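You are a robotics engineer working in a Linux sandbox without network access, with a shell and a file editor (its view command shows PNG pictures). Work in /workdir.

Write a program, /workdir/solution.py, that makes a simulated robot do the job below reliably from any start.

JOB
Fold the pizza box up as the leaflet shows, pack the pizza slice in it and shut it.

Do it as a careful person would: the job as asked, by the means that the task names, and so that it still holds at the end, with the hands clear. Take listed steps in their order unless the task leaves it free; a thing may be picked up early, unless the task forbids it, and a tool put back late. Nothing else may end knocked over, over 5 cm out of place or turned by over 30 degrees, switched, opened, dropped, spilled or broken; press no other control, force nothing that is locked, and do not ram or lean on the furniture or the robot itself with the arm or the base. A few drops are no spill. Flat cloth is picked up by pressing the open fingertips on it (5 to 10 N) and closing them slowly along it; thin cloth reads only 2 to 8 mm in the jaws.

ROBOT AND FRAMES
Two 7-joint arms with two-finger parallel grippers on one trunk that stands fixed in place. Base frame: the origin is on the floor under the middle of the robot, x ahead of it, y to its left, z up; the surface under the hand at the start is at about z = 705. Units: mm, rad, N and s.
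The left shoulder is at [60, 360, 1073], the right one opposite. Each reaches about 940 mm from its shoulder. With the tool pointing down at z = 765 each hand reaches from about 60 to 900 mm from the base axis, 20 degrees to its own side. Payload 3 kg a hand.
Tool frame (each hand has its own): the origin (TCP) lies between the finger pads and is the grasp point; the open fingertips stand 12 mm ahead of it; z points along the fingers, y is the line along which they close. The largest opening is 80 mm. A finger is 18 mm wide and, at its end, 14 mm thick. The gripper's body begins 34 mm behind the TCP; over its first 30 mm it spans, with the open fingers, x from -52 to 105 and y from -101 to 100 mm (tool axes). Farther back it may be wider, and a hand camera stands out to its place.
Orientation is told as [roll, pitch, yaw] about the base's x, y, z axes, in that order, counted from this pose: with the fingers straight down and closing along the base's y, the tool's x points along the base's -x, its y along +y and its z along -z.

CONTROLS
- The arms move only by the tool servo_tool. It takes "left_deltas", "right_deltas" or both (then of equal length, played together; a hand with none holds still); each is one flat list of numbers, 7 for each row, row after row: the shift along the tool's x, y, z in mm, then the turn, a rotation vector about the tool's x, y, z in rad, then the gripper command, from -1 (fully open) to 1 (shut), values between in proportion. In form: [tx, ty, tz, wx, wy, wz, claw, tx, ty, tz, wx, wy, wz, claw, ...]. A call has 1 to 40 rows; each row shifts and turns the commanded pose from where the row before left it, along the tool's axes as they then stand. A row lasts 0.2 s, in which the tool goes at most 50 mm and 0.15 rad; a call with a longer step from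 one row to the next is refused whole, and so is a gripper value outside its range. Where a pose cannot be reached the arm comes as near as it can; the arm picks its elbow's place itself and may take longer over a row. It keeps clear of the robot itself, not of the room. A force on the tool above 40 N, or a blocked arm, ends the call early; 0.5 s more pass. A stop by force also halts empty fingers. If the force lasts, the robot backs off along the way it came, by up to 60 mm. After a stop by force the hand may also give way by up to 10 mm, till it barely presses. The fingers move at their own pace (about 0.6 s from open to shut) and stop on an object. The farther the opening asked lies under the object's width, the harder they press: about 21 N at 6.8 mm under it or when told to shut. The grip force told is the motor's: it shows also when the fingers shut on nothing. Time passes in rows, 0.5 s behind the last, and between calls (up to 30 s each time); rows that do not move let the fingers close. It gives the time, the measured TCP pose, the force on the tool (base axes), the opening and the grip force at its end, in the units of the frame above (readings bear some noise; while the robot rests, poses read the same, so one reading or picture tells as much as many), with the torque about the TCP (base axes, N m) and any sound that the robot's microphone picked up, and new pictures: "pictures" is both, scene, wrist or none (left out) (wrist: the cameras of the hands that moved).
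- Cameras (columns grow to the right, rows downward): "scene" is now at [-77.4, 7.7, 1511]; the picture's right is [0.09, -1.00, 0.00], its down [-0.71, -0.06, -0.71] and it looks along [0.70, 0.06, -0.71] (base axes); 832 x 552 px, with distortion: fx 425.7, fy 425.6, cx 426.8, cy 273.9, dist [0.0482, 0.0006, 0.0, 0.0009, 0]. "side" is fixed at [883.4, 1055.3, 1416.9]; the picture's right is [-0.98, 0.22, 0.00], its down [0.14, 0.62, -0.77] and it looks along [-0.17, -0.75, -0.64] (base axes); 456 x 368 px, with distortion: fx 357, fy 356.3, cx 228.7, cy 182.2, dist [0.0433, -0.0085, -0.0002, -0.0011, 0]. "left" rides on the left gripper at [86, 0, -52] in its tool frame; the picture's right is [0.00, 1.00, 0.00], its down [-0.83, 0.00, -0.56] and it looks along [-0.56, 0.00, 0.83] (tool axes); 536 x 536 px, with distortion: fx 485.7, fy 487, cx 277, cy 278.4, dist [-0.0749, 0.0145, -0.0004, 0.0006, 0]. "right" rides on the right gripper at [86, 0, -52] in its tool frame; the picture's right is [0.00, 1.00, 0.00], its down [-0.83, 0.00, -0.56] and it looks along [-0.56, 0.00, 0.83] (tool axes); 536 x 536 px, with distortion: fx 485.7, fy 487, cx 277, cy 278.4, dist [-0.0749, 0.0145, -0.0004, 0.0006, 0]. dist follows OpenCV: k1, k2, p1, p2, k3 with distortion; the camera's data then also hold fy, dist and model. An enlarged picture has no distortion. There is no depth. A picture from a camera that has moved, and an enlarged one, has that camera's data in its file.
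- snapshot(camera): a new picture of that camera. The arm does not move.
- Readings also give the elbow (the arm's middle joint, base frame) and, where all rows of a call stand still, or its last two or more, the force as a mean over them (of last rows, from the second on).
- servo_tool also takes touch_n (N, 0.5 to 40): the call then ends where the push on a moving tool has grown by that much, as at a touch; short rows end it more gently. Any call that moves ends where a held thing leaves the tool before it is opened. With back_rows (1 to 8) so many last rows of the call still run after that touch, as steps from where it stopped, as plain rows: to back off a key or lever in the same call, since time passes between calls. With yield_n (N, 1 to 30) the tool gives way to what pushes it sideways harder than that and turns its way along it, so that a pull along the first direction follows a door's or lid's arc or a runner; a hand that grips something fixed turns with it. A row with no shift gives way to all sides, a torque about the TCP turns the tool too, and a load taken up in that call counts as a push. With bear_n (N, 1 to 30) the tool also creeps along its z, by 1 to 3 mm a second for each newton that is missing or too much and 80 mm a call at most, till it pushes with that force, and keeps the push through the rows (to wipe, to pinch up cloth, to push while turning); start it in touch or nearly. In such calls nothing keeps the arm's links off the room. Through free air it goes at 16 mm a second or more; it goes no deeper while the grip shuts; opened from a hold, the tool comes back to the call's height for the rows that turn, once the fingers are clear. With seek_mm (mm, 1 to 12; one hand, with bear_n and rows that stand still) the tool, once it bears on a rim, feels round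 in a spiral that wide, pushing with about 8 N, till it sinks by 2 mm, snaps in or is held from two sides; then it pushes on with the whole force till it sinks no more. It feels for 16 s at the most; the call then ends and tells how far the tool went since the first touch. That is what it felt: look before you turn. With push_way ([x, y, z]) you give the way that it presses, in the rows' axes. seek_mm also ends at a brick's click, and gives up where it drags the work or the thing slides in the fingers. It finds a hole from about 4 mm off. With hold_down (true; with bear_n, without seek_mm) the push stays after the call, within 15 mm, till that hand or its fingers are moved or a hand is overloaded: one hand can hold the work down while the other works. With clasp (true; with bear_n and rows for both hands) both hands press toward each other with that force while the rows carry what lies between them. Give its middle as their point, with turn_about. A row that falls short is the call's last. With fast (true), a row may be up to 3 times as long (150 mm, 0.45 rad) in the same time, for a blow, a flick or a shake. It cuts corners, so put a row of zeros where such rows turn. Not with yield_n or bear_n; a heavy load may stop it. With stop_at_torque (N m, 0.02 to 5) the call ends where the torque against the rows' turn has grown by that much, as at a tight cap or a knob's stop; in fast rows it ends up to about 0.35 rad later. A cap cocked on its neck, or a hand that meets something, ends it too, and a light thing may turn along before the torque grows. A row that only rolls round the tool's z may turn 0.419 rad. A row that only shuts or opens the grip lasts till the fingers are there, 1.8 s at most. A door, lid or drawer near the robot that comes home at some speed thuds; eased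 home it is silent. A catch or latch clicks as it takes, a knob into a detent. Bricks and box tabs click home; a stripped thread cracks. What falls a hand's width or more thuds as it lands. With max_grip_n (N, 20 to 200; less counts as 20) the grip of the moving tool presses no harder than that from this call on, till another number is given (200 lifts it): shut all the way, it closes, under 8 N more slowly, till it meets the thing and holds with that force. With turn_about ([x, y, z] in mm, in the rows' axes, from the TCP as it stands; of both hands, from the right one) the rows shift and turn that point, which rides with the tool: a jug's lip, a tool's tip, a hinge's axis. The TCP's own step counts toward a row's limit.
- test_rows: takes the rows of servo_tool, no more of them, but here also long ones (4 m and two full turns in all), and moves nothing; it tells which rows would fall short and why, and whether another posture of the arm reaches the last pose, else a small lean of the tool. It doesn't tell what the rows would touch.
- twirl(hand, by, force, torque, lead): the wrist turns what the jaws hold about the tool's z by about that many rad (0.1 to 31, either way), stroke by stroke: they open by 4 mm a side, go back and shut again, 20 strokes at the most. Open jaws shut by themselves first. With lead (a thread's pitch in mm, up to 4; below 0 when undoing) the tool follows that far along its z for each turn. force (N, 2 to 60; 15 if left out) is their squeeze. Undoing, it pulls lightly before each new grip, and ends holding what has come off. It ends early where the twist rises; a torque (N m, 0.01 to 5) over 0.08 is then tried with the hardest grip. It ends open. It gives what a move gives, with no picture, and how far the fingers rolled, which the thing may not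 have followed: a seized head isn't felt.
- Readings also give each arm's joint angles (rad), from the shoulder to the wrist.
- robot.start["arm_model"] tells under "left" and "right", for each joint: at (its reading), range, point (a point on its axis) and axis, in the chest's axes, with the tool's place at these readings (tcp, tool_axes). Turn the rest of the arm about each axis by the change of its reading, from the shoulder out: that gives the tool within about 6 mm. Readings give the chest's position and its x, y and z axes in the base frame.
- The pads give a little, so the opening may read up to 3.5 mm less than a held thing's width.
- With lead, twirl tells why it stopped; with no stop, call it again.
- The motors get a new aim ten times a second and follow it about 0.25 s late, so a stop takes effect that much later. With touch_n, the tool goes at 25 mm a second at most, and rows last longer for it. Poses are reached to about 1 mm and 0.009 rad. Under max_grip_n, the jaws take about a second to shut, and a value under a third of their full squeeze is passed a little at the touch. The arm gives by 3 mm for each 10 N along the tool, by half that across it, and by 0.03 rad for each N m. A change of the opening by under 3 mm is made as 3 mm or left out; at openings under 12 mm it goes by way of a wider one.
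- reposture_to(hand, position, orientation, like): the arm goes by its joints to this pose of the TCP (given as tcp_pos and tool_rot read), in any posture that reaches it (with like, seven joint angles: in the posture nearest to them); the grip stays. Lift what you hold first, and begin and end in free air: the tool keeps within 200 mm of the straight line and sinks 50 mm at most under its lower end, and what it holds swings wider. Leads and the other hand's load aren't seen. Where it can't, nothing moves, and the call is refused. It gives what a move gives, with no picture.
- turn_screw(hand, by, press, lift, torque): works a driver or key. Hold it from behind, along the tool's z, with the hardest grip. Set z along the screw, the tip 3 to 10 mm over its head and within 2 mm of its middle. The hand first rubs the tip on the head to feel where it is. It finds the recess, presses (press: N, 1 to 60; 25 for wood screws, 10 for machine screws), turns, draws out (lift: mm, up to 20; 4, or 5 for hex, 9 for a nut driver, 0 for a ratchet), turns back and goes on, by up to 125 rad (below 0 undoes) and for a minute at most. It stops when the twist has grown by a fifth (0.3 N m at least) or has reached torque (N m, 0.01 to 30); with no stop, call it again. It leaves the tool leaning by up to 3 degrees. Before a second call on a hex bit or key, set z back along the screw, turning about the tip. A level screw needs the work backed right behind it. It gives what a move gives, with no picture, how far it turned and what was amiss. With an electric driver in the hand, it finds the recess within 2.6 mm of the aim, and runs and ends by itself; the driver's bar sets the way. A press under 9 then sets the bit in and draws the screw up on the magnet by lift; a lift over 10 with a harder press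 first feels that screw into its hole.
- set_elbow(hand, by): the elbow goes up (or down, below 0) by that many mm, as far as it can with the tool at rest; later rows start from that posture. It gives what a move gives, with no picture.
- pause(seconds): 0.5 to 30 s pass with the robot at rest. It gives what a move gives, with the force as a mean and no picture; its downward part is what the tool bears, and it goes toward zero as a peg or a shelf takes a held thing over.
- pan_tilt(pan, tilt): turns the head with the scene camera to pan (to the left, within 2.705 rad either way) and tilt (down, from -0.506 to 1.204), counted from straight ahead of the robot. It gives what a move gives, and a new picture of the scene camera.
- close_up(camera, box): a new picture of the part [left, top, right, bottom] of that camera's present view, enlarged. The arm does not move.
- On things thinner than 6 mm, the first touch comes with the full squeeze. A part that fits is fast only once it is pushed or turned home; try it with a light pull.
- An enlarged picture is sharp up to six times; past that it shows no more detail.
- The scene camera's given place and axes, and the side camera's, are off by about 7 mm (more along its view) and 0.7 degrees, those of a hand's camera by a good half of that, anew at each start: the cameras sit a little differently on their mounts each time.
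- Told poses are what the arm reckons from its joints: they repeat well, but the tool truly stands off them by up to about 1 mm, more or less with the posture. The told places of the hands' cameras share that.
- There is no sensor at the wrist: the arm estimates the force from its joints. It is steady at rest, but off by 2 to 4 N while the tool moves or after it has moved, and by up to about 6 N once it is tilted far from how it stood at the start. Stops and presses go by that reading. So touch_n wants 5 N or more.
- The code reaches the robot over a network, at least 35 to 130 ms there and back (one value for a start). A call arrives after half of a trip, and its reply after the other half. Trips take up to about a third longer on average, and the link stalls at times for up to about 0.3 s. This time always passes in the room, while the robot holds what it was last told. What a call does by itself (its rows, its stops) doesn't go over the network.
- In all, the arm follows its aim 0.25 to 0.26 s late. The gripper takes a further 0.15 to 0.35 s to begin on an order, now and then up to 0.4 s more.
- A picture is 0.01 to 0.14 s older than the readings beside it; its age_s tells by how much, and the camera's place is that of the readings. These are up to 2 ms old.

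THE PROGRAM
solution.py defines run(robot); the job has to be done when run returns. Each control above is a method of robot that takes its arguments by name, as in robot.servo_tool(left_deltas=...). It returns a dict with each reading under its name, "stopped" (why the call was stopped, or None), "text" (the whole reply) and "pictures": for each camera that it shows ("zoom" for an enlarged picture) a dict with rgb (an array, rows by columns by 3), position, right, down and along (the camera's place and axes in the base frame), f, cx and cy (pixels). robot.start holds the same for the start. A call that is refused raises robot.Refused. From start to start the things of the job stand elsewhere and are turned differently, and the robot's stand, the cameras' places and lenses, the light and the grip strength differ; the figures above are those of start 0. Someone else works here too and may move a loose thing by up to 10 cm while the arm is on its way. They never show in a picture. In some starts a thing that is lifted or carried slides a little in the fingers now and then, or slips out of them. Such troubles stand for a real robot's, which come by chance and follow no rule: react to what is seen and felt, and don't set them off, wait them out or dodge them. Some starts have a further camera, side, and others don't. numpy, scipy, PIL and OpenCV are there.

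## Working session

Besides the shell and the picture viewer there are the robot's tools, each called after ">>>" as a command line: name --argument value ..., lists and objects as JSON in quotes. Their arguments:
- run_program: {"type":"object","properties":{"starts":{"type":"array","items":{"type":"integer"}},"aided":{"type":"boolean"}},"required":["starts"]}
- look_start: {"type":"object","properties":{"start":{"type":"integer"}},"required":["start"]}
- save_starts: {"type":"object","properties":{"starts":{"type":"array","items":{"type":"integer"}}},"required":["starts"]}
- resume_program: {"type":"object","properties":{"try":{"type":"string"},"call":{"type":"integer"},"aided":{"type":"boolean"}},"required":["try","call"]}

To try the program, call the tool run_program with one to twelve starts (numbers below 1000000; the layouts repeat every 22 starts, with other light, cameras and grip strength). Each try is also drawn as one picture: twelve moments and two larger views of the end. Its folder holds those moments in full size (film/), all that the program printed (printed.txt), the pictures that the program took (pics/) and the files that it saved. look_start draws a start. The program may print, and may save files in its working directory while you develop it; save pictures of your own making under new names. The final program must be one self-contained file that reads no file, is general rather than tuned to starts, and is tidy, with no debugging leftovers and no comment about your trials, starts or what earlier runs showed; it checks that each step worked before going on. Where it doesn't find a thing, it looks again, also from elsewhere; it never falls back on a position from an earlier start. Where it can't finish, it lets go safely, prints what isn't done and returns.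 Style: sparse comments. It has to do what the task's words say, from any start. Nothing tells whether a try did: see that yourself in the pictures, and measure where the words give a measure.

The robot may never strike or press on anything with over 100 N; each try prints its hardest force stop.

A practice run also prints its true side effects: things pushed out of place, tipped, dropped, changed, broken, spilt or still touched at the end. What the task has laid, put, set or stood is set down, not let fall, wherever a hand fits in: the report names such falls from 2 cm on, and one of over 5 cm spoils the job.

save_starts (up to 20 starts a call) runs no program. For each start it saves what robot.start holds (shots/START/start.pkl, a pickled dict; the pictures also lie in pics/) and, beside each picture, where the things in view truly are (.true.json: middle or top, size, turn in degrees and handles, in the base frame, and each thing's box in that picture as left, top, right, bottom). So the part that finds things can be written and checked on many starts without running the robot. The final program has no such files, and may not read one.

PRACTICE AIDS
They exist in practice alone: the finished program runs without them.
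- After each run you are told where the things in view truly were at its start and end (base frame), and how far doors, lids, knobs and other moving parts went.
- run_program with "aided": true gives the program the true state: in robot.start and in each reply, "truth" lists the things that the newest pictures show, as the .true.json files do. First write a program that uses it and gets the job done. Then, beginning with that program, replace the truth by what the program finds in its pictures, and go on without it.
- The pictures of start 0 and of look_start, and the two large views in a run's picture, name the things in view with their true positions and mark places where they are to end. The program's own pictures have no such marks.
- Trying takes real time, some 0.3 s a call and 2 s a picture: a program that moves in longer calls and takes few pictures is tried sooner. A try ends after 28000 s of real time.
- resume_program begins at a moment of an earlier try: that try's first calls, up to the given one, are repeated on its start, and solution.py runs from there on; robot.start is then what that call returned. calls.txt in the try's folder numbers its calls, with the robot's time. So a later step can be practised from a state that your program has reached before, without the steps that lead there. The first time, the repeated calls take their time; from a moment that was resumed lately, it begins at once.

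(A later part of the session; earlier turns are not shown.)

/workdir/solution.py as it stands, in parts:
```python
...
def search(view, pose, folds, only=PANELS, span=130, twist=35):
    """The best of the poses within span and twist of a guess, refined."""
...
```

```bash
cd /workdir; sed -n 420,795p solution.py
```

```text
    def gap(self, hand):
        return self.now[hand + '_finger_gap']

    def tip(self, hand, tool=TIP):
        (B, o), now = frame(self.pose), self.measured(hand)
        return B.T @ (now.place + now.axes @ tool - o)

    def force(self, hand):
        return frame(self.pose)[0].T @ self.now[hand + '_contact_force']

    def at(self, point, R, tool=TIP, pose=None, **how):
        """The aim that puts a point of the tool on a point of the box (or of the thing at pose)."""
        B, o = frame(self.pose if pose is None else pose)
        return Aim(o + B @ (point - R @ tool), B @ R, **how)

    def rows(self, hand, way):
        rows = [self.aim[hand]]
        for aim in way:
            last = rows[-1]
            shift, w = aim.place - last.place, twist(last, aim)
            count = np.ceil(max(np.linalg.norm(shift) / aim.step, np.linalg.norm(w) / 0.13, 1) - 1e-6)
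            gap = last.gap if aim.gap is None else aim.gap
            rows += [Aim(last.place + s * shift, last.axes @ turn(*np.degrees(s * w)), gap)
                     for s in np.arange(1, count + 1) / count]
        return rows[1:]

    def play(self, ways, may_slip=False, **options):
        rows = {hand: self.rows(hand, way) for hand, way in ways.items()}
        count = max(map(len, rows.values()))
        for first in range(0, count, 40):
            before, deltas = dict(self.aim), {hand + '_deltas': [] for hand in rows}
            for i in range(first, min(first + 40, count)):
                for hand in rows:
                    last, aim = before[hand], rows[hand][min(i, len(rows[hand]) - 1)]
                    row = *last.axes.T @ (aim.place - last.place), *twist(last, aim), 1 - aim.gap / 40
                    deltas[hand + '_deltas'] += map(float, row)
                    before[hand] = aim
            self.now = self.robot.servo_tool(**deltas, pictures='none', **options)
            self.aim = before
            self.clicks += self.now['text'].count('click')
            short = max(np.linalg.norm(self.measured(hand).place - self.aim[hand].place) for hand in rows)
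            stretched = 'out of reach' in self.now['text']
            if self.now['stopped'] or stretched or 'bear_n' in options:
                for hand in rows:
                    self.sync(hand)
                    self.strained.add(hand)
            if self.now['stopped']:
                if may_slip and 'held thing' in self.now['text']:
                    return
                raise Trouble(self.now['stopped'])
            if stretched and short > 8 and 'bear_n' not in options:
                raise Trouble('the arm does not reach')

    def move(self, hand, *way, **options):
        self.play({hand: way}, **options)

    def pause(self, seconds):
        self.now = self.robot.pause(seconds=seconds)

    def keep_elbow(self, hand):
        """The arms do not avoid each other; with the elbows out, their forearms stay apart."""
        model, joints = self.robot.start['arm_model'][hand], np.array(self.now[hand + '_joint angles'])
        way = self.swivel[hand] - elbow_motion(model, joints, hand)[0]
        if -25 < way < 12 or joints[1] < 0.2:  # drawn in, the shoulder would turn the wrong way round
            return
        low, high = np.array(model['range']).T
        path = []
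        for _ in range(120):
            swivel, motion = elbow_motion(model, joints, hand)
            joints = joints + 0.04 * np.sign(way) * motion
            if way * (self.swivel[hand] - swivel) < 0 or (joints < low).any() or (joints > high).any():
                break
            path.append(joints)
        place = {'position': self.now[hand + '_tcp_pos'], 'orientation': self.now[hand + '_tool_rot']}
        for joints in path[::-20][::-1]:
            self.now = self.robot.reposture_to(hand=hand, like=joints.tolist(), **place)
            self.sync(hand)

    def swing(self, hand, goal, height=150):
        """Up, over and round to above a goal, no lower than height."""
        if hand in self.strained:
            start = self.aim[hand].but(up=25, step=13)
            self.move(hand, start, start.at_least(height))
            self.sync(hand)
        start, goal = self.aim[hand].at_least(height), goal.at_least(height)
        a, b = start.heading(hand), goal.heading(hand)
        between = [Aim(start.place + s * (goal.place - start.place), ori(a + s * (b - a)), goal.gap)
                   for s in np.linspace(0, 1, int(abs(b - a) // 100) + 2)[1:-1]]
        self.move(hand, start, *between, goal)
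        if hand in self.strained:
            self.sync(hand)
            self.strained.discard(hand)
        self.keep_elbow(hand)

    def bear(self, hand, force, rows=12, **options):
        self.move(hand, *[self.aim[hand]] * rows, bear_n=force, **options)

    def bear_down(self, hand, force, stay):
        self.bear(hand, force, 8, hold_down=stay, push_way=(-self.aim[hand].axes[2]).tolist())

    def press(self, hand, point, R, force, gap=OPEN, stay=True):
        """Put the fingertips on the card and bear down."""
        lowest = 8 * abs(R[2, 0]) + (gap / 2 + 13) * abs(R[2, 1])
        spot = self.at(point + lowest * Z, R, gap=gap)
        self.swing(hand, spot.but(up=100))
        self.move(hand, spot.but(up=12, step=25), spot.but(up=1, step=5))
        self.bear_down(hand, force, stay)
        if abs(self.tip(hand)[2] - lowest - point[2]) > 5:
            raise Trouble('the fingers did not come to rest on the card')

    def pinch(self, hand, grip, opening, thickness=(1.2, 5)):
        """Come down astride a standing panel and shut the jaws on it."""
        self.swing(hand, grip.but(up=45, gap=opening), 110)
        self.move(hand, grip.but(up=45, step=40), grip.but(step=20), grip.but(gap=0), max_grip_n=20)
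        self.move(hand, *[grip] * 3)
        if not thickness[0] < self.gap(hand) < thickness[1]:
            raise Trouble('the jaws did not close on the card')

    def let_go(self, hand, opening, rise=50):
        here = self.aim[hand].but(gap=opening)
        self.move(hand, *[here] * 3, here.but(up=rise))


# ---------------------------------------------------------------- the job

MIDDLE = vec(650, 150, 0)

# name: point on the crease, way to the free edge, length, the tool's axes for prying and for pushing
EDGES = {
    'near': (vec(-76.5, -35, 0), -U, 59.3, ori(-90, 5, 2), ori(-90, 0, 2)),
    'far': (vec(76.5, -35, 0), U, 59.3, ori(-90, -5, 2), ori(-90, 0, 2)),
    'top': (vec(0, -136.5, 0), -V, 61, ori(0, 0, 5), ori(0)),
    'near_wing': (vec(-72, 234, 0), -U, 50.5, ori(-90, 5, 5), ori(-90, 0, 5)),
    'far_wing': (vec(72, 234, 0), U, 50.5, ori(-90, -5, 5), ori(-90, 0, 5)),
    'flap': (vec(0, 271, 0), V, 49.5, ori(0, 0, -5), ori(-90, 0, 10))}

# hand, point on the card, the tool's axes, opening
ON_INNER = 'right', vec(0, -168, 3), ori(90, 0, -15), OPEN
ON_INNER_END = 'right', vec(0, -182, 3), ori(90, 0, -18), OPEN
ON_LID = 'left', vec(0, 160, 3), ori(-90, 0, 24), OPEN
OVER_TRAY = 'right', vec(0, 152, 3), ori(90, 0, -25), 44
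ON_WALL = 'right', vec(86, -66, 62), ori(90, 0, -28), OPEN

# hand, the v looked at, the tool's yaw and lean
FROM_BEHIND = 'left', 90, -90, 0
FROM_FRONT = 'right', -60, 90, 0
AT_LID = 'left', 240, -90, 0
AT_FLAP = 'left', 245, 0, 12
AT_BACK = 'left', 150, 0, 12
AT_TRAY = 'right', 0, 0, 14
AT_INNER = 'right', -95, 0, 12
GLANCES = (0, 400), (20, 480), (-20, 480)  # turned aside, and from how far
HAND_BODY = vec(*[(x, y, z) for x in (-40, 40) for y in (-105, 105) for z in range(-270, 0, 60)])
BACK_CREASE = vec(0, 74.1, 1.5)
SLICE_WIDTH, SLICE_GRIP, BOX_FLOOR = 35.3, 28.5, 3.5


def close(pose, other, mm, degrees):
    return np.hypot(*(pose - other)[:2]) < mm and abs(sin(pose[2] - other[2])) < sin(degrees)


def roomiest(yaws, spare):
    """The pose of the box that leaves the most to spare; spare(spot) lists the margins in mm."""
    x, y, yaw = np.meshgrid(np.arange(450, 780, 5.0), np.arange(-100, 350, 5.0), yaws)

    def spot(u, v):
        return x + 1j * y + (u + 1j * v) * np.exp(1j * np.radians(yaw))

    best = (np.exp(-np.array(spare(spot)) / 12).sum(0) + 0.003 * np.abs(yaw)).argmin()
    return vec(x.flat[best], y.flat[best], yaw.flat[best])


def tray_place(plate, edge):
    """Where both hands reach the sides and ears, clear of the plate."""
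    left, right, plate = (complex(*p) for p in (SHOULDER['left'], SHOULDER['right'], plate))
    return roomiest(np.arange(-15, 11, 2.5), lambda spot: [
        780 - abs(spot(47, -38) - right), 780 - abs(spot(146, -35) - left), abs(spot(-150, -35) - left) - 320,
        *[abs(spot(*p) - plate) - 95 for p in ((-72, -200), (72, -200), (0, -240))],
        abs(spot(0, -290) - plate) - 75, spot(0, 0).imag - 125, 825 - abs(spot(0, 63) - right),
        *[spot(-62, v).real - edge for v in (-182, 160)]])


def lid_place(plate, edge):
    """Where the right hand can hold the lid down while the left one reaches its wings."""
    left, right, plate = (complex(*p) for p in (SHOULDER['left'], SHOULDER['right'], plate))
    return roomiest([5], lambda spot: [
        820 - abs(spot(-13, 152) - right), 780 - abs(spot(86, -66) - right), abs(spot(-130, 234) - left) - 330,
        *[abs(spot(u, -76) - plate) - 115 for u in (-77, 0, 77)], spot(0, 0).imag - max(plate.imag + 100, 30),
        *[spot(*p).real - edge for p in ((-80, -74), (-80, 74), (-60, 234))], edge + 210 - spot(0, 0).real])


class Job(Rig):

    def __init__(self, robot):
        super().__init__(robot)
        self.mounts = {hand: np.zeros(6) for hand in HANDS}
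        self.folds = dict.fromkeys(PANELS, 0.0)
        self.plate = self.edge = self.holding = self.last_look = None
        self.laid = False

    def steps(self):
        return [('finding the blank, the plate and the table edge', self.survey),
                ('sliding the blank to where both hands reach', self.place_blank),
                ('the near side', lambda: self.fold_side('near')),
                ('the far side', lambda: self.fold_side('far')),
                ('the far back ear', lambda: self.fold_ear('far_back', ON_INNER_END, -90, 148)),
                ('the near back ear', lambda: self.fold_ear('near_back', ON_INNER_END, -90, 148)),
                ('the near front ear', lambda: self.fold_ear('near_front', ON_LID, 90, 145)),
                ('the far front ear', lambda: self.fold_ear('far_front', ON_LID, 90, 145)),
                ('the front wall', self.raise_front),
                ('the inner wall', self.roll_inner),
                ('moving the tray to where both hands reach', self.hold_lid),
                ('the near wing', lambda: self.fold_wing('near_wing')),
                ('the far wing', lambda: self.fold_wing('far_wing')),
                ('the flap', self.fold_flap),
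                ('the back wall', self.raise_back),
                ('packing the slice', self.pack),
                ('shutting the lid', self.shut)]

    # ------------------------------------------------------------ looking

    def view(self, hand):
        view = View(self.robot.snapshot(camera=hand)['pictures'][hand], hand, self.mounts[hand])
        other = self.measured(OTHER[hand])
        view.hide(other.place + HAND_BODY @ other.axes.T)
        return view

    def go(self, hand, v, yaw, lean, distance=400, pose=None):
        """Take a hand to where its camera looks at the box (or at the thing at pose)."""
        R = turn(0, 0, yaw) @ ori(0, lean)
        clear = 240 if hand == 'left' and self.folds['back'] else 150
        self.swing(hand, self.at(v * V, R, LENS + distance * GAZE, pose, gap=OPEN), clear)

    def look(self, hand, *where, **how):
        self.go(hand, *where, **how)
        return self.view(hand)

    def locate(self, view, unsure=(), span=130, twist=35):
        """Follow the box from where it was; where that fits badly, search round about."""
        unsure = [*unsure, *(name for name in ('front', 'back') if 0 < self.folds[name] < 80)]
        only = sorted(set(PANELS) - family(unsure))
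        pose, quality = fit([view], self.pose, self.folds, only, near=True)
        if quality < 0.85:
            found = search(view, self.pose, self.folds, only, span, twist)
            if found[1] > min(max(quality + 0.1, 0.78), quality + 0.45):
                pose, quality = found
        if quality > 0.45:
            self.pose = pose
        view.learn(self.pose, self.folds)
        return quality

    def see(self, lookout, **limits):
        """Find the box anew, and the angle of each named panel, up to its limit."""
        self.last_look = lookout, limits
        hand, v, yaw, lean = lookout
        unsure = [name for name in limits if self.folds[name] > 45]
        for aside, distance in GLANCES:
            view = self.look(hand, v, yaw + aside, lean, distance)
            if self.locate(view, unsure, *((24, 5) if self.holding else ())) > 0.45 or self.holding:
                break
        else:
            raise Trouble('the box is not to be seen')
        for name, limit in limits.items():
            self.folds[name] = read_angle(view, self.pose, self.folds, name, np.arange(limit, -1, -2.0))
        return view

    def watch(self):
        """Make sure, with the left hand's camera as it stands, that the box has not been moved."""
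        before = self.pose
        if self.locate(self.view('left')) < 0.25 or not close(self.pose, before, 9, 3):
            raise Trouble('the box has been moved')

    def find_blank(self):
        """The blank's known size also tells how far the left camera sits off along its view."""
        hand, v, yaw, lean = FROM_BEHIND
        for aside, distance in GLANCES:
            view, mounts = self.look(hand, v, yaw + aside, lean, distance), dict(self.mounts)
            pose, quality = fit([view], search(view, self.pose, self.folds)[0], self.folds, PANELS, mounts)
            if quality > 0.6:
                self.pose, self.mounts = pose, mounts
                return
        raise Trouble('the blank is not to be seen')

    def survey(self):
        self.pose = MIDDLE
        if self.locate(self.view('left'), span=170) < 0.6:
            self.find_blank()
        self.plate = self.edge = None
        for back, y in ((70, -180), (140, -150), (10, -250), (30, -90)):
            view = self.look('right', 0, 0, 19, 420, pose=(self.pose[0] - back, y, 0))
            piece = find_slice(view, PLATE_FLOOR)
            if self.plate is None and piece is not None:
                self.plate = find_plate(view, piece)
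            if self.plate is not None:
                self.edge = find_table_edge(view, self.plate)
            if self.edge:
                return
        raise Trouble('the plate or the edge of the table is not to be seen')

    def calibrate(self):
        """Work out how the cameras sit on the hands, from views of the blank from three sides."""
        views = [self.look(*lookout) for lookout in (
            ('left', 170, 60, 0), ('left', 130, -15, 12), FROM_BEHIND,
            ('right', -110, -45, 12), ('right', -70, 15, 12), FROM_FRONT)]
        mounts = dict(self.mounts)
        pose, quality = fit(views, self.pose, self.folds, PANELS, mounts)
        if quality < 0.5:
            raise Trouble('the views of the blank do not agree')
        self.pose, self.mounts = pose, mounts

    # ------------------------------------------------------------ holding and shifting

    def hold(self, spot, force):
        """One hand keeps the card down; the hand that did so before stays till it is needed."""
        hand, point, R, gap = spot
        if self.holding is not spot:
            self.press(hand, point, R, force, gap)
        elif abs(self.force(hand)[2] - force) > 7:
            self.bear_down(hand, force, True)
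        self.holding = spot

    def slide(self, goal):
        spots = {'left': (vec(0, 215, 3), ori(-90)), 'right': (vec(-45, -100, 3), ori(0, -15))}
        for hand, (point, R) in spots.items():
            self.press(hand, point, R, 8, gap=0, stay=False)
        change = 1.08 * (goal - self.pose)  # the fingertips slip a little on the card
        count = 3 + int((np.hypot(*change[:2]) + 4 * abs(change[2])) // 14)
        poses = [self.pose + change * i / count for i in range(1, count + 1)]
        ways = {hand: [self.at(vec(*point[:2], self.tip(hand)[2]), R, pose=pose) for pose in poses]
                for hand, (point, R) in spots.items()}
        self.pose = goal
        self.play(ways, bear_n=8)
        self.go(*FROM_FRONT)

    def place_blank(self):
        goal = tray_place(self.plate, self.edge)
        for _ in range(4):
            self.find_blank()
            if close(self.pose, goal, 12, 3):
                self.calibrate()
                self.last_look = FROM_BEHIND, {}
                self.hold(ON_INNER, 25)
                return self.watch()
            self.slide(goal)
        raise Trouble('the blank does not follow the hands')

    def place_tray(self):
        """Drag the tray by its front wall."""
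        goal, wall = lid_place(self.plate, self.edge), vec(0, -70.6, 26)
        self.holding = None
        for _ in range(3):
            self.see(FROM_BEHIND)
            if close(self.pose, goal, 15, 6):
                return
            self.swing('right', self.at(wall, ori(0), gap=30), 110)
            self.watch()
            self.pinch('right', self.at(wall, ori(0)), 30, (7, 11))
            self.pose = goal
            self.move('right', self.at(wall + 0.5 * Z, ori(0), step=12), self.at(wall, ori(0)))
            self.let_go('right', 24, 70)
        raise Trouble('the tray does not follow the hand')

    def hold_lid(self):
        self.place_tray()
        self.see(AT_LID)
        self.hold(OVER_TRAY, 24)
        self.watch()

    # ------------------------------------------------------------ folding

    def pry(self, hand, name, to=75):
        """Raise a flat panel by the friction of the shut fingers on its edge."""
        crease, way, length, R, _ = EDGES[name]
        face = vec(0, -14 * np.sign(R[:, 1] @ way), 12)
```

```bash
cd /workdir; sed -n 872,1239p solution.py
```

```text
        self.hold(ON_INNER, 25)
        self.stand_up(name, FROM_BEHIND, 138, 6, 24)
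        self.folds.update({name + '_front': -11, name + '_back': -11})  # bent out by the floor
        self.see(FROM_BEHIND)

    def fold_ear(self, name, held_at, yaw, to):
        self.hold(held_at, 12)
        hand = OTHER[held_at[0]]
        side, hinge = PANELS[name][:2]
        grip = vec(*np.sign(hinge) * (127.5, 114.7), 1.5)
        held = placed(name, {side: 90})[0].T @ ori(yaw)

        def at(angle, upright=89):
            R, t = placed(name, {side: upright, name: angle})
            return self.at(R @ grip + t, R @ held, TCP)

        start, rest = self.folds[name], 0.6 * to
        self.pinch(hand, at(start, self.folds[side]), 40)
        self.move(hand, at(start), *map(at, np.linspace(start, to, 20)))
        self.pause(8)
        self.folds[name] = rest
        self.move(hand, *map(at, np.linspace(to, rest, 8)), at(rest, self.folds[side]))
        self.let_go(hand, 24)

    def raise_front(self):
        """Stand the inner wall up, then pull the front wall up by it."""
        self.hold(ON_LID, 22)
        if not self.folds['top']:
            self.see(AT_INNER)
        self.stand_up('top', AT_INNER, 140, 8)
        self.see(AT_INNER)
        held = placed('inner', {'top': 90})[0].T @ ori(0)

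        def at(front, slope, step=40):
            R, t = placed('inner', {'front': front, 'top': (slope - front) / 2, 'inner': (slope - front) / 2})
            return self.at(R @ vec(0, -190, 1.5) + t, R @ held, TCP, step=step)

        self.pinch('right', at(0, 80), 60)
        self.move('right', *[at(93 * s, 78 + 34 * s, 5) for s in np.linspace(0, 1, 13)])
        self.pause(8)
        self.folds.update(front=50, top=29, inner=29)
        self.move('right', *[at(front, 112) for front in np.linspace(93, 55, 5)])
        self.let_go('right', 40, 40)

    def roll_inner(self):
        """One finger backs the front wall while the other rolls the inner wall down into the slots."""
        self.last_look = FROM_BEHIND, {}
        self.hold(ON_LID, 22)
        wall = -77.5  # where the outer finger backs the front wall

        def at(v, z, lean, gap, step=40):
            return self.at(vec(0, v, z), ori(0, 0, -lean), vec(0, -gap / 2, 12), gap=gap, step=step)

        def move(*way, **options):
            self.move('right', *way, may_slip=True, **options)

        def seat(v, opening):
            """The palm bears on the ridge between the fingers."""
            move(*[at(v, 22, 0, opening)] * 6)
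            self.bear('right', 26, 18, may_slip=True)
            move(self.aim['right'].but(up=9, gap=opening + 4))
            self.sync('right')

        self.swing('right', at(-180, 110, 40, 45), 130)
        move(at(-166, 58, 40, 45, 20), max_grip_n=200)
        for v, z, lean in ((-123.5, 41, 42), (-99.5, 43, 46), (-78.5, 45, 46), (-78, 52, 20), (-78, 55, 0)):
            move(at(v, z, lean, 45, 5))
        for z, gap in zip((46, 38, 32, 28, 25, 23, 22, 22, 22), range(42, 17, -3)):
            move(at(wall, z, 0, gap, 3))
        for opening in (13, 10, 10.6, 9.5, 10, 10.3):
            move(*[at(wall, 22, 0, min(self.gap('right') - 3, 18)).but(gap=0)] * 4)
            for _ in range(5):  # rocking walks the tabs over the floor
                gap = self.gap('right')
                if gap < 10 or self.clicks:
                    break
                move(*[at(wall, 22, lean, max(gap - 2 - i / 3, 9.4)).but(gap=0)
                       for i, lean in enumerate((2, 4, 6, 8, 10, 12, 12, 12, 9, 6, 3, 0, 0, 0))])
            if not self.clicks:
                seat(wall - 1, opening)
            if self.clicks:
                break
        else:
            move(*[at(wall - 3, 26, 0, gap) for gap in range(20, OPEN + 1, 10)], at(wall - 3, 90, 0, OPEN, 15))
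            raise Trouble('the tabs do not click into the slots')
        seat(wall - 4, 20)
        self.folds.update(near=89, far=89, near_front=90, far_front=90, front=90, top=90, inner=90)
        self.let_go('right', 24, 70)
        self.swing('right', self.at(vec(0, -90, 120), ori(0), gap=30), 110)

    def fold_wing(self, name):
        self.hold(OVER_TRAY, 24)
        self.stand_up(name, AT_LID, 160, 8)
        self.expect(name, AT_LID, 80)

    def fold_flap(self):
        """The flap stays short of square: it is what wedges the lid shut."""
        self.hold(OVER_TRAY, 24)
        self.stand_up('flap', AT_FLAP, 115, 6)
        self.expect('flap', AT_FLAP, 54)

    def lid_slope(self):
        R, t = placed('lid', self.folds)
        _, v, z = R @ vec(0, 271, 1.5) + t - BACK_CREASE
        return np.degrees(np.arctan2(z, v))

    def behind_lid(self, u, slope, out, R, tool, step):
        """An open hand at the lid's far edge, where that has turned about the back crease."""
        point = BACK_CREASE + u * U + 197 * (V * cos(slope) + Z * sin(slope)) + out * V
        return self.at(point, R, tool, gap=OPEN, step=step)

    def hoist_lid(self):
        """Lift the lid by a wing, so that it stays high enough for a finger to get under it."""
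        wing, start = self.folds['near_wing'], self.folds['back']
        held = placed('near_wing', {'near_wing': 90})[0].T @ ori(-90, 0, 3)

        def at(back):
            R, t = placed('near_wing', {'near_wing': wing - back / 8, 'back': back})
            return self.at(R @ vec(-109, 212, 1.5) + t, turn(-back / 3, 0, 0) @ R @ held, TCP, step=8)

        self.pinch('left', at(start), 30)
        self.move('left', *map(at, np.linspace(start, 60, 13)))
        self.pause(5)
        self.folds.update(back=17, lid=6)
        self.move('left', *map(at, np.linspace(60, 24, 5)))
        self.let_go('left', 30)

    def raise_back(self):
        self.holding = None
        self.swivel.update(left=20, right=30)
        self.go(*AT_LID)
        self.see(AT_TRAY)
        self.swivel['right'] = 50
        self.hold(ON_WALL, 18)
        self.go(*FROM_BEHIND)
        self.watch()
        if self.folds['back'] < 10:
            self.hoist_lid()
            self.expect('back', AT_BACK, 10)

        def at(slope, out=0, step=8):
            R = ori(-90, 0, np.interp(slope, (20, 85), (30, 20)))
            return self.behind_lid(86, slope, out, R, vec(-11, 0, 0), step)

        start = max(self.lid_slope() - 10, 10)
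        self.swing('left', at(start, 50), 240)
        self.move('left', at(start, 50, 25), at(start, 12, 12), *map(at, np.linspace(start, 91, 13)))
        self.pause(6)
        self.folds.update(back=36, lid=8)
        self.move('left', *[at(slope, step=15) for slope in np.linspace(91, 38, 5)], at(36, 40, 40))
        self.expect('back', AT_BACK, 24)

    # ------------------------------------------------------------ packing and shutting

    def inside(self, piece, margin=0):
        B, o = frame(self.pose)
        corners = (on_table(piece, vec((-51, 0, 0), (51, 25, 0), (51, -25, 0))) - o) @ B
        return bool((np.abs(corners[:, :2]) < 74 + margin).all())

    def slice_floor(self, piece):
        if self.inside(piece, 12):
            return BOX_FLOOR
        return PLATE_FLOOR if np.linalg.norm(piece[:2] - self.plate) < 60 else 0

    def seek_slice(self):
        for dx, dy, distance in ((0, 0, 340), (-60, 0, 460), (-60, -110, 440), (-60, 110, 440)):
            view = self.look('right', 0, 0, 12, distance, pose=(*self.plate + (dx, dy), 0))
            piece = find_slice(view, PLATE_FLOOR)
            if piece is not None:
                plate = find_plate(view, piece)
                self.plate = self.plate if plate is None else plate
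                return piece
        raise Trouble('the slice is not to be seen')

    def over_slice(self, piece):
        """Go to above the slice and see that it lies still; gives its pose, and the hand's yaw on it."""
        for _ in range(4):
            piece = self.seek_slice() if piece is None else piece
            floor, facing = self.slice_floor(piece), 0 if cos(piece[2]) > -0.2 else 180
            self.swing('right', self.at(vec(0, 0, floor + 100), ori(facing), TCP, piece, gap=SLICE_WIDTH + 16), 100)
            seen = find_slice(self.view('right'), floor)
            if seen is not None and close(seen, piece, 3, 3):
                return (seen + piece) / 2 if abs(seen - piece)[2] < 3 else seen, facing
            piece = seen
        raise Trouble('the slice does not lie still')

    def close_a_little(self):
        """The jaws make this order as their least step, 3 mm; being past it, they do not drive on."""
        self.pause(0.5)
        self.move('right', self.aim['right'].but(gap=self.gap('right') - 2.3), may_slip=True)
        self.pause(0.5)

    def take_slice(self, piece):
        """Set the jaws beside the narrow end and move them up the wedge till it fits; squeeze from just clear of it."""
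        def at(along, **how):
            return self.at(vec(along, 0, self.slice_floor(piece) + SLICE_GRIP), ori(facing), TCP, piece, **how)

        for least in (1.3, 1.2, 1.1, 1):
            piece, facing = self.over_slice(piece)
            self.move('right', at(1).but(up=50), max_grip_n=200)
            self.move('right', at(1, step=5), touch_n=8)
            self.move('right', at(1, gap=SLICE_WIDTH + 3.3))
            self.close_a_little()
            self.move('right', at(12.5, step=1.5), may_slip=True)
            for along in np.arange(11.8, 4, -0.7):
                self.move('right', at(along), may_slip=True)
                if self.grip_force() < 0.25:
                    break
            grip = at(along - 0.8)
            self.move('right', grip, may_slip=True)
            self.close_a_little()
            if self.grip_force() > least:
                return grip, facing
            self.release_slice()
        raise Trouble('the jaws do not get hold of the slice')

    def grip_force(self):
        """The reading is noisy, so it is taken as a mean."""
        readings = []
        for _ in range(4):
            self.pause(0.5)
            readings.append(self.now['right_gripper_force'])
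        return np.mean(readings)

    def holds_slice(self):
        return self.now['right_gripper_force'] > 0.8 and not self.now['stopped'] or self.grip_force() > 0.4

    def carry(self, *way):
        for aim in way:
            for _ in range(5):
                self.move('right', aim, may_slip=True)
                arrived = not self.now['stopped']
                if not self.holds_slice():
                    raise Trouble('the slice has slipped out of the jaws')
                if arrived:
                    break

    def release_slice(self):
        here = self.aim['right'].but(gap=SLICE_WIDTH + 11, step=20)
        self.move('right', here, may_slip=True)
        self.move('right', here, here, here.but(up=90))

    def set_down(self, place):
        self.carry(place.but(up=30, step=15), place.but(up=10, step=10))
        self.move('right', place.but(step=4), may_slip=True)
        self.release_slice()

    def pack(self):
        """A slice that has slipped into the box is taken up again and set down properly."""
        self.holding = None
        self.swivel['right'] = 30
        self.go(*FROM_BEHIND)
        piece = find_slice(self.see(AT_TRAY), BOX_FLOOR)
        if piece is None or not self.inside(piece, 12):
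            piece = None
        elif self.laid and self.inside(piece):
            return
        self.laid = False
        grip, facing = self.take_slice(piece)
        place = self.at(vec(8 * cos(facing), 3, BOX_FLOOR + SLICE_GRIP), ori(facing), TCP)
        try:
            self.carry(grip.but(up=14, step=5), grip.but(up=80, step=12), place.but(up=82, step=20))
            self.watch()
        except Trouble:
            if self.holds_slice():
                self.carry(self.aim['right'].at_least(115), grip.but(up=80, step=20))
                self.set_down(grip)
            raise
        self.set_down(place)
        self.laid = True
        piece = find_slice(self.see(AT_TRAY), BOX_FLOOR)
        if piece is None or not self.inside(piece):
            raise Trouble('the slice is not in the box')

    def shut(self):
        self.hold(ON_WALL, 18)
        self.watch()

        def behind(slope, out=0, step=8):
            R = ori(0, 0, np.interp(slope, (40, 85), (42, 36)))
            return self.behind_lid(0, slope, out, R, vec(0, -57, 0), step)

        def on_lid(lid, r):
            (Q, t), R = placed('lid', {'back': 90, 'lid': lid}), ori(0, 0, 37)
            point = Q @ vec(0, 133 + r, -7 * abs(R[:, 1] @ Q[:, 2])) + t
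            return self.at(point, R, vec(0, -47, 12), step=4)

        def astride(lid, step=40):
            """One fingertip behind the back wall, the other on the lid."""
            return self.at(vec(0, 76.3, 48), ori(0, 0, 10 + 0.94 * (90 - lid)), vec(0, 40, 11.5), step=step)

        def on_flap(lid, flap, r, off=0, step=40):
            (Q, t), R = placed('flap', {'back': 90, 'lid': lid, 'flap': flap}), ori(90, 0, -40)
            return self.at(Q @ vec(0, 271 + r, -off - 8 * abs(R[:, 0] @ Q[:, 2])) + t, R, gap=0, step=step)

        start = self.lid_slope() - 13
        self.swing('left', behind(start, 40), 240)
        self.move('left', behind(start, 15, 25), *map(behind, np.linspace(start, 85, 7)))
        self.move('left', *[on_lid(*x) for x in ((0, 110), (15, 90), (30, 79), (43, 79))])
        self.holding = None
        self.move('right', self.at(vec(86, -74, 76), ori(90, 0, -28), step=5),
                  self.at(vec(86, -125, 100), ori(90, 0, -35), step=15),
                  self.at(vec(0, -135, 140), ori(90, 0, -40), gap=0, step=20))
        self.sync('right')
        self.move('left', on_lid(52, 79), astride(61, 4))
        self.move('right', on_flap(61, 52, 35, 10, 15),
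                  *[on_flap(61, flap, 35, step=4) for flap in np.linspace(52, 116, 8)])
        for lid, flap, r in ((65, 115, 33), (68, 114, 29), (72, 109, 22), (75, 105, 16)):
            self.play({'left': [astride(lid)] * 2, 'right': [on_flap(lid, flap, r)] * 2})
        self.move('right', on_flap(75, 105, 16, 20, 5), self.at(vec(0, -130, 130), ori(90, 0, -30), step=20))
        self.move('left', *map(astride, np.linspace(75, 91, 9)))
        self.pause(8)
        self.folds.update(back=88, lid=92, flap=88, near_wing=90, far_wing=90)
        last = self.aim['left']
        away = frame(self.pose)[0] @ V
        self.move('left', Aim(last.place + 4 * away + 15 * Z, last.axes, step=3),
                  Aim(last.place + 10 * away + 120 * Z, last.axes, step=20))
        self.go(*FROM_FRONT)
        self.pause(3)
        self.expect('lid', FROM_BEHIND, 82)

    # ------------------------------------------------------------ when a step fails

    def free_hands(self):
        """Let go of what is pinched and lift both hands clear."""
        self.holding = None
        for hand in HANDS:
            self.sync(hand)
            if 1 < self.gap(hand) < 38:
                self.move(hand, self.aim[hand].but(gap=self.gap(hand) + 14), may_slip=True)
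        self.play({hand: [self.aim[hand].but(up=30, step=8), self.aim[hand].but(up=30).at_least(250)]
                   for hand in HANDS}, may_slip=True)
        self.strained.update(HANDS)

    def recover(self):
        self.free_hands()
        if self.last_look:
            self.go(*FROM_FRONT)
            self.go(*FROM_BEHIND)
            lookout, limits = self.last_look
            self.see(lookout, **limits)
        if self.folds['front'] == 90 and not close(self.pose, lid_place(self.plate, self.edge), 30, 10):
            self.place_tray()


def attempt(job, step, tries=5):
    for i in range(tries):
        try:
            if i:
                job.recover()
            step()
            return True
        except (Trouble, job.robot.Refused) as trouble:
            print(f'  {trouble}')
    return False


def run(robot):
    job = Job(robot)
    steps = job.steps()
    for i, (name, step) in enumerate(steps):
        if not attempt(job, step):
            try:
                job.free_hands()
            except (Trouble, robot.Refused) as trouble:
                print(f'  {trouble}')
            print('Not done:', '; '.join(name for name, _ in steps[i:]))
            return
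    print('The box is folded, packed and shut.')
```

```bash
cd /workdir; python3 - <<'E'
import ast,collections,re
s=open('solution.py').read(); t=ast.parse(s)
names=collections.Counter(re.findall(r'[A-Za-z_]\w*',s))
for n in ast.walk(t):
    if isinstance(n,(ast.FunctionDef,ast.ClassDef)) and names[n.name]<2: print('unused def',n.name)
    if isinstance(n,ast.Name) and isinstance(n.ctx,ast.Store) and names[n.id]<2: print('unused name',n.id,n.lineno)
    if isinstance(n,ast.arg) and names[n.arg]<2: print('unused arg',n.arg,n.lineno)
print([l for l in s.splitlines() if re.search(r'\btruth\b|open\(|imwrite|pickle|sleep',l)])
E
```

```text
unused def run
[]
```

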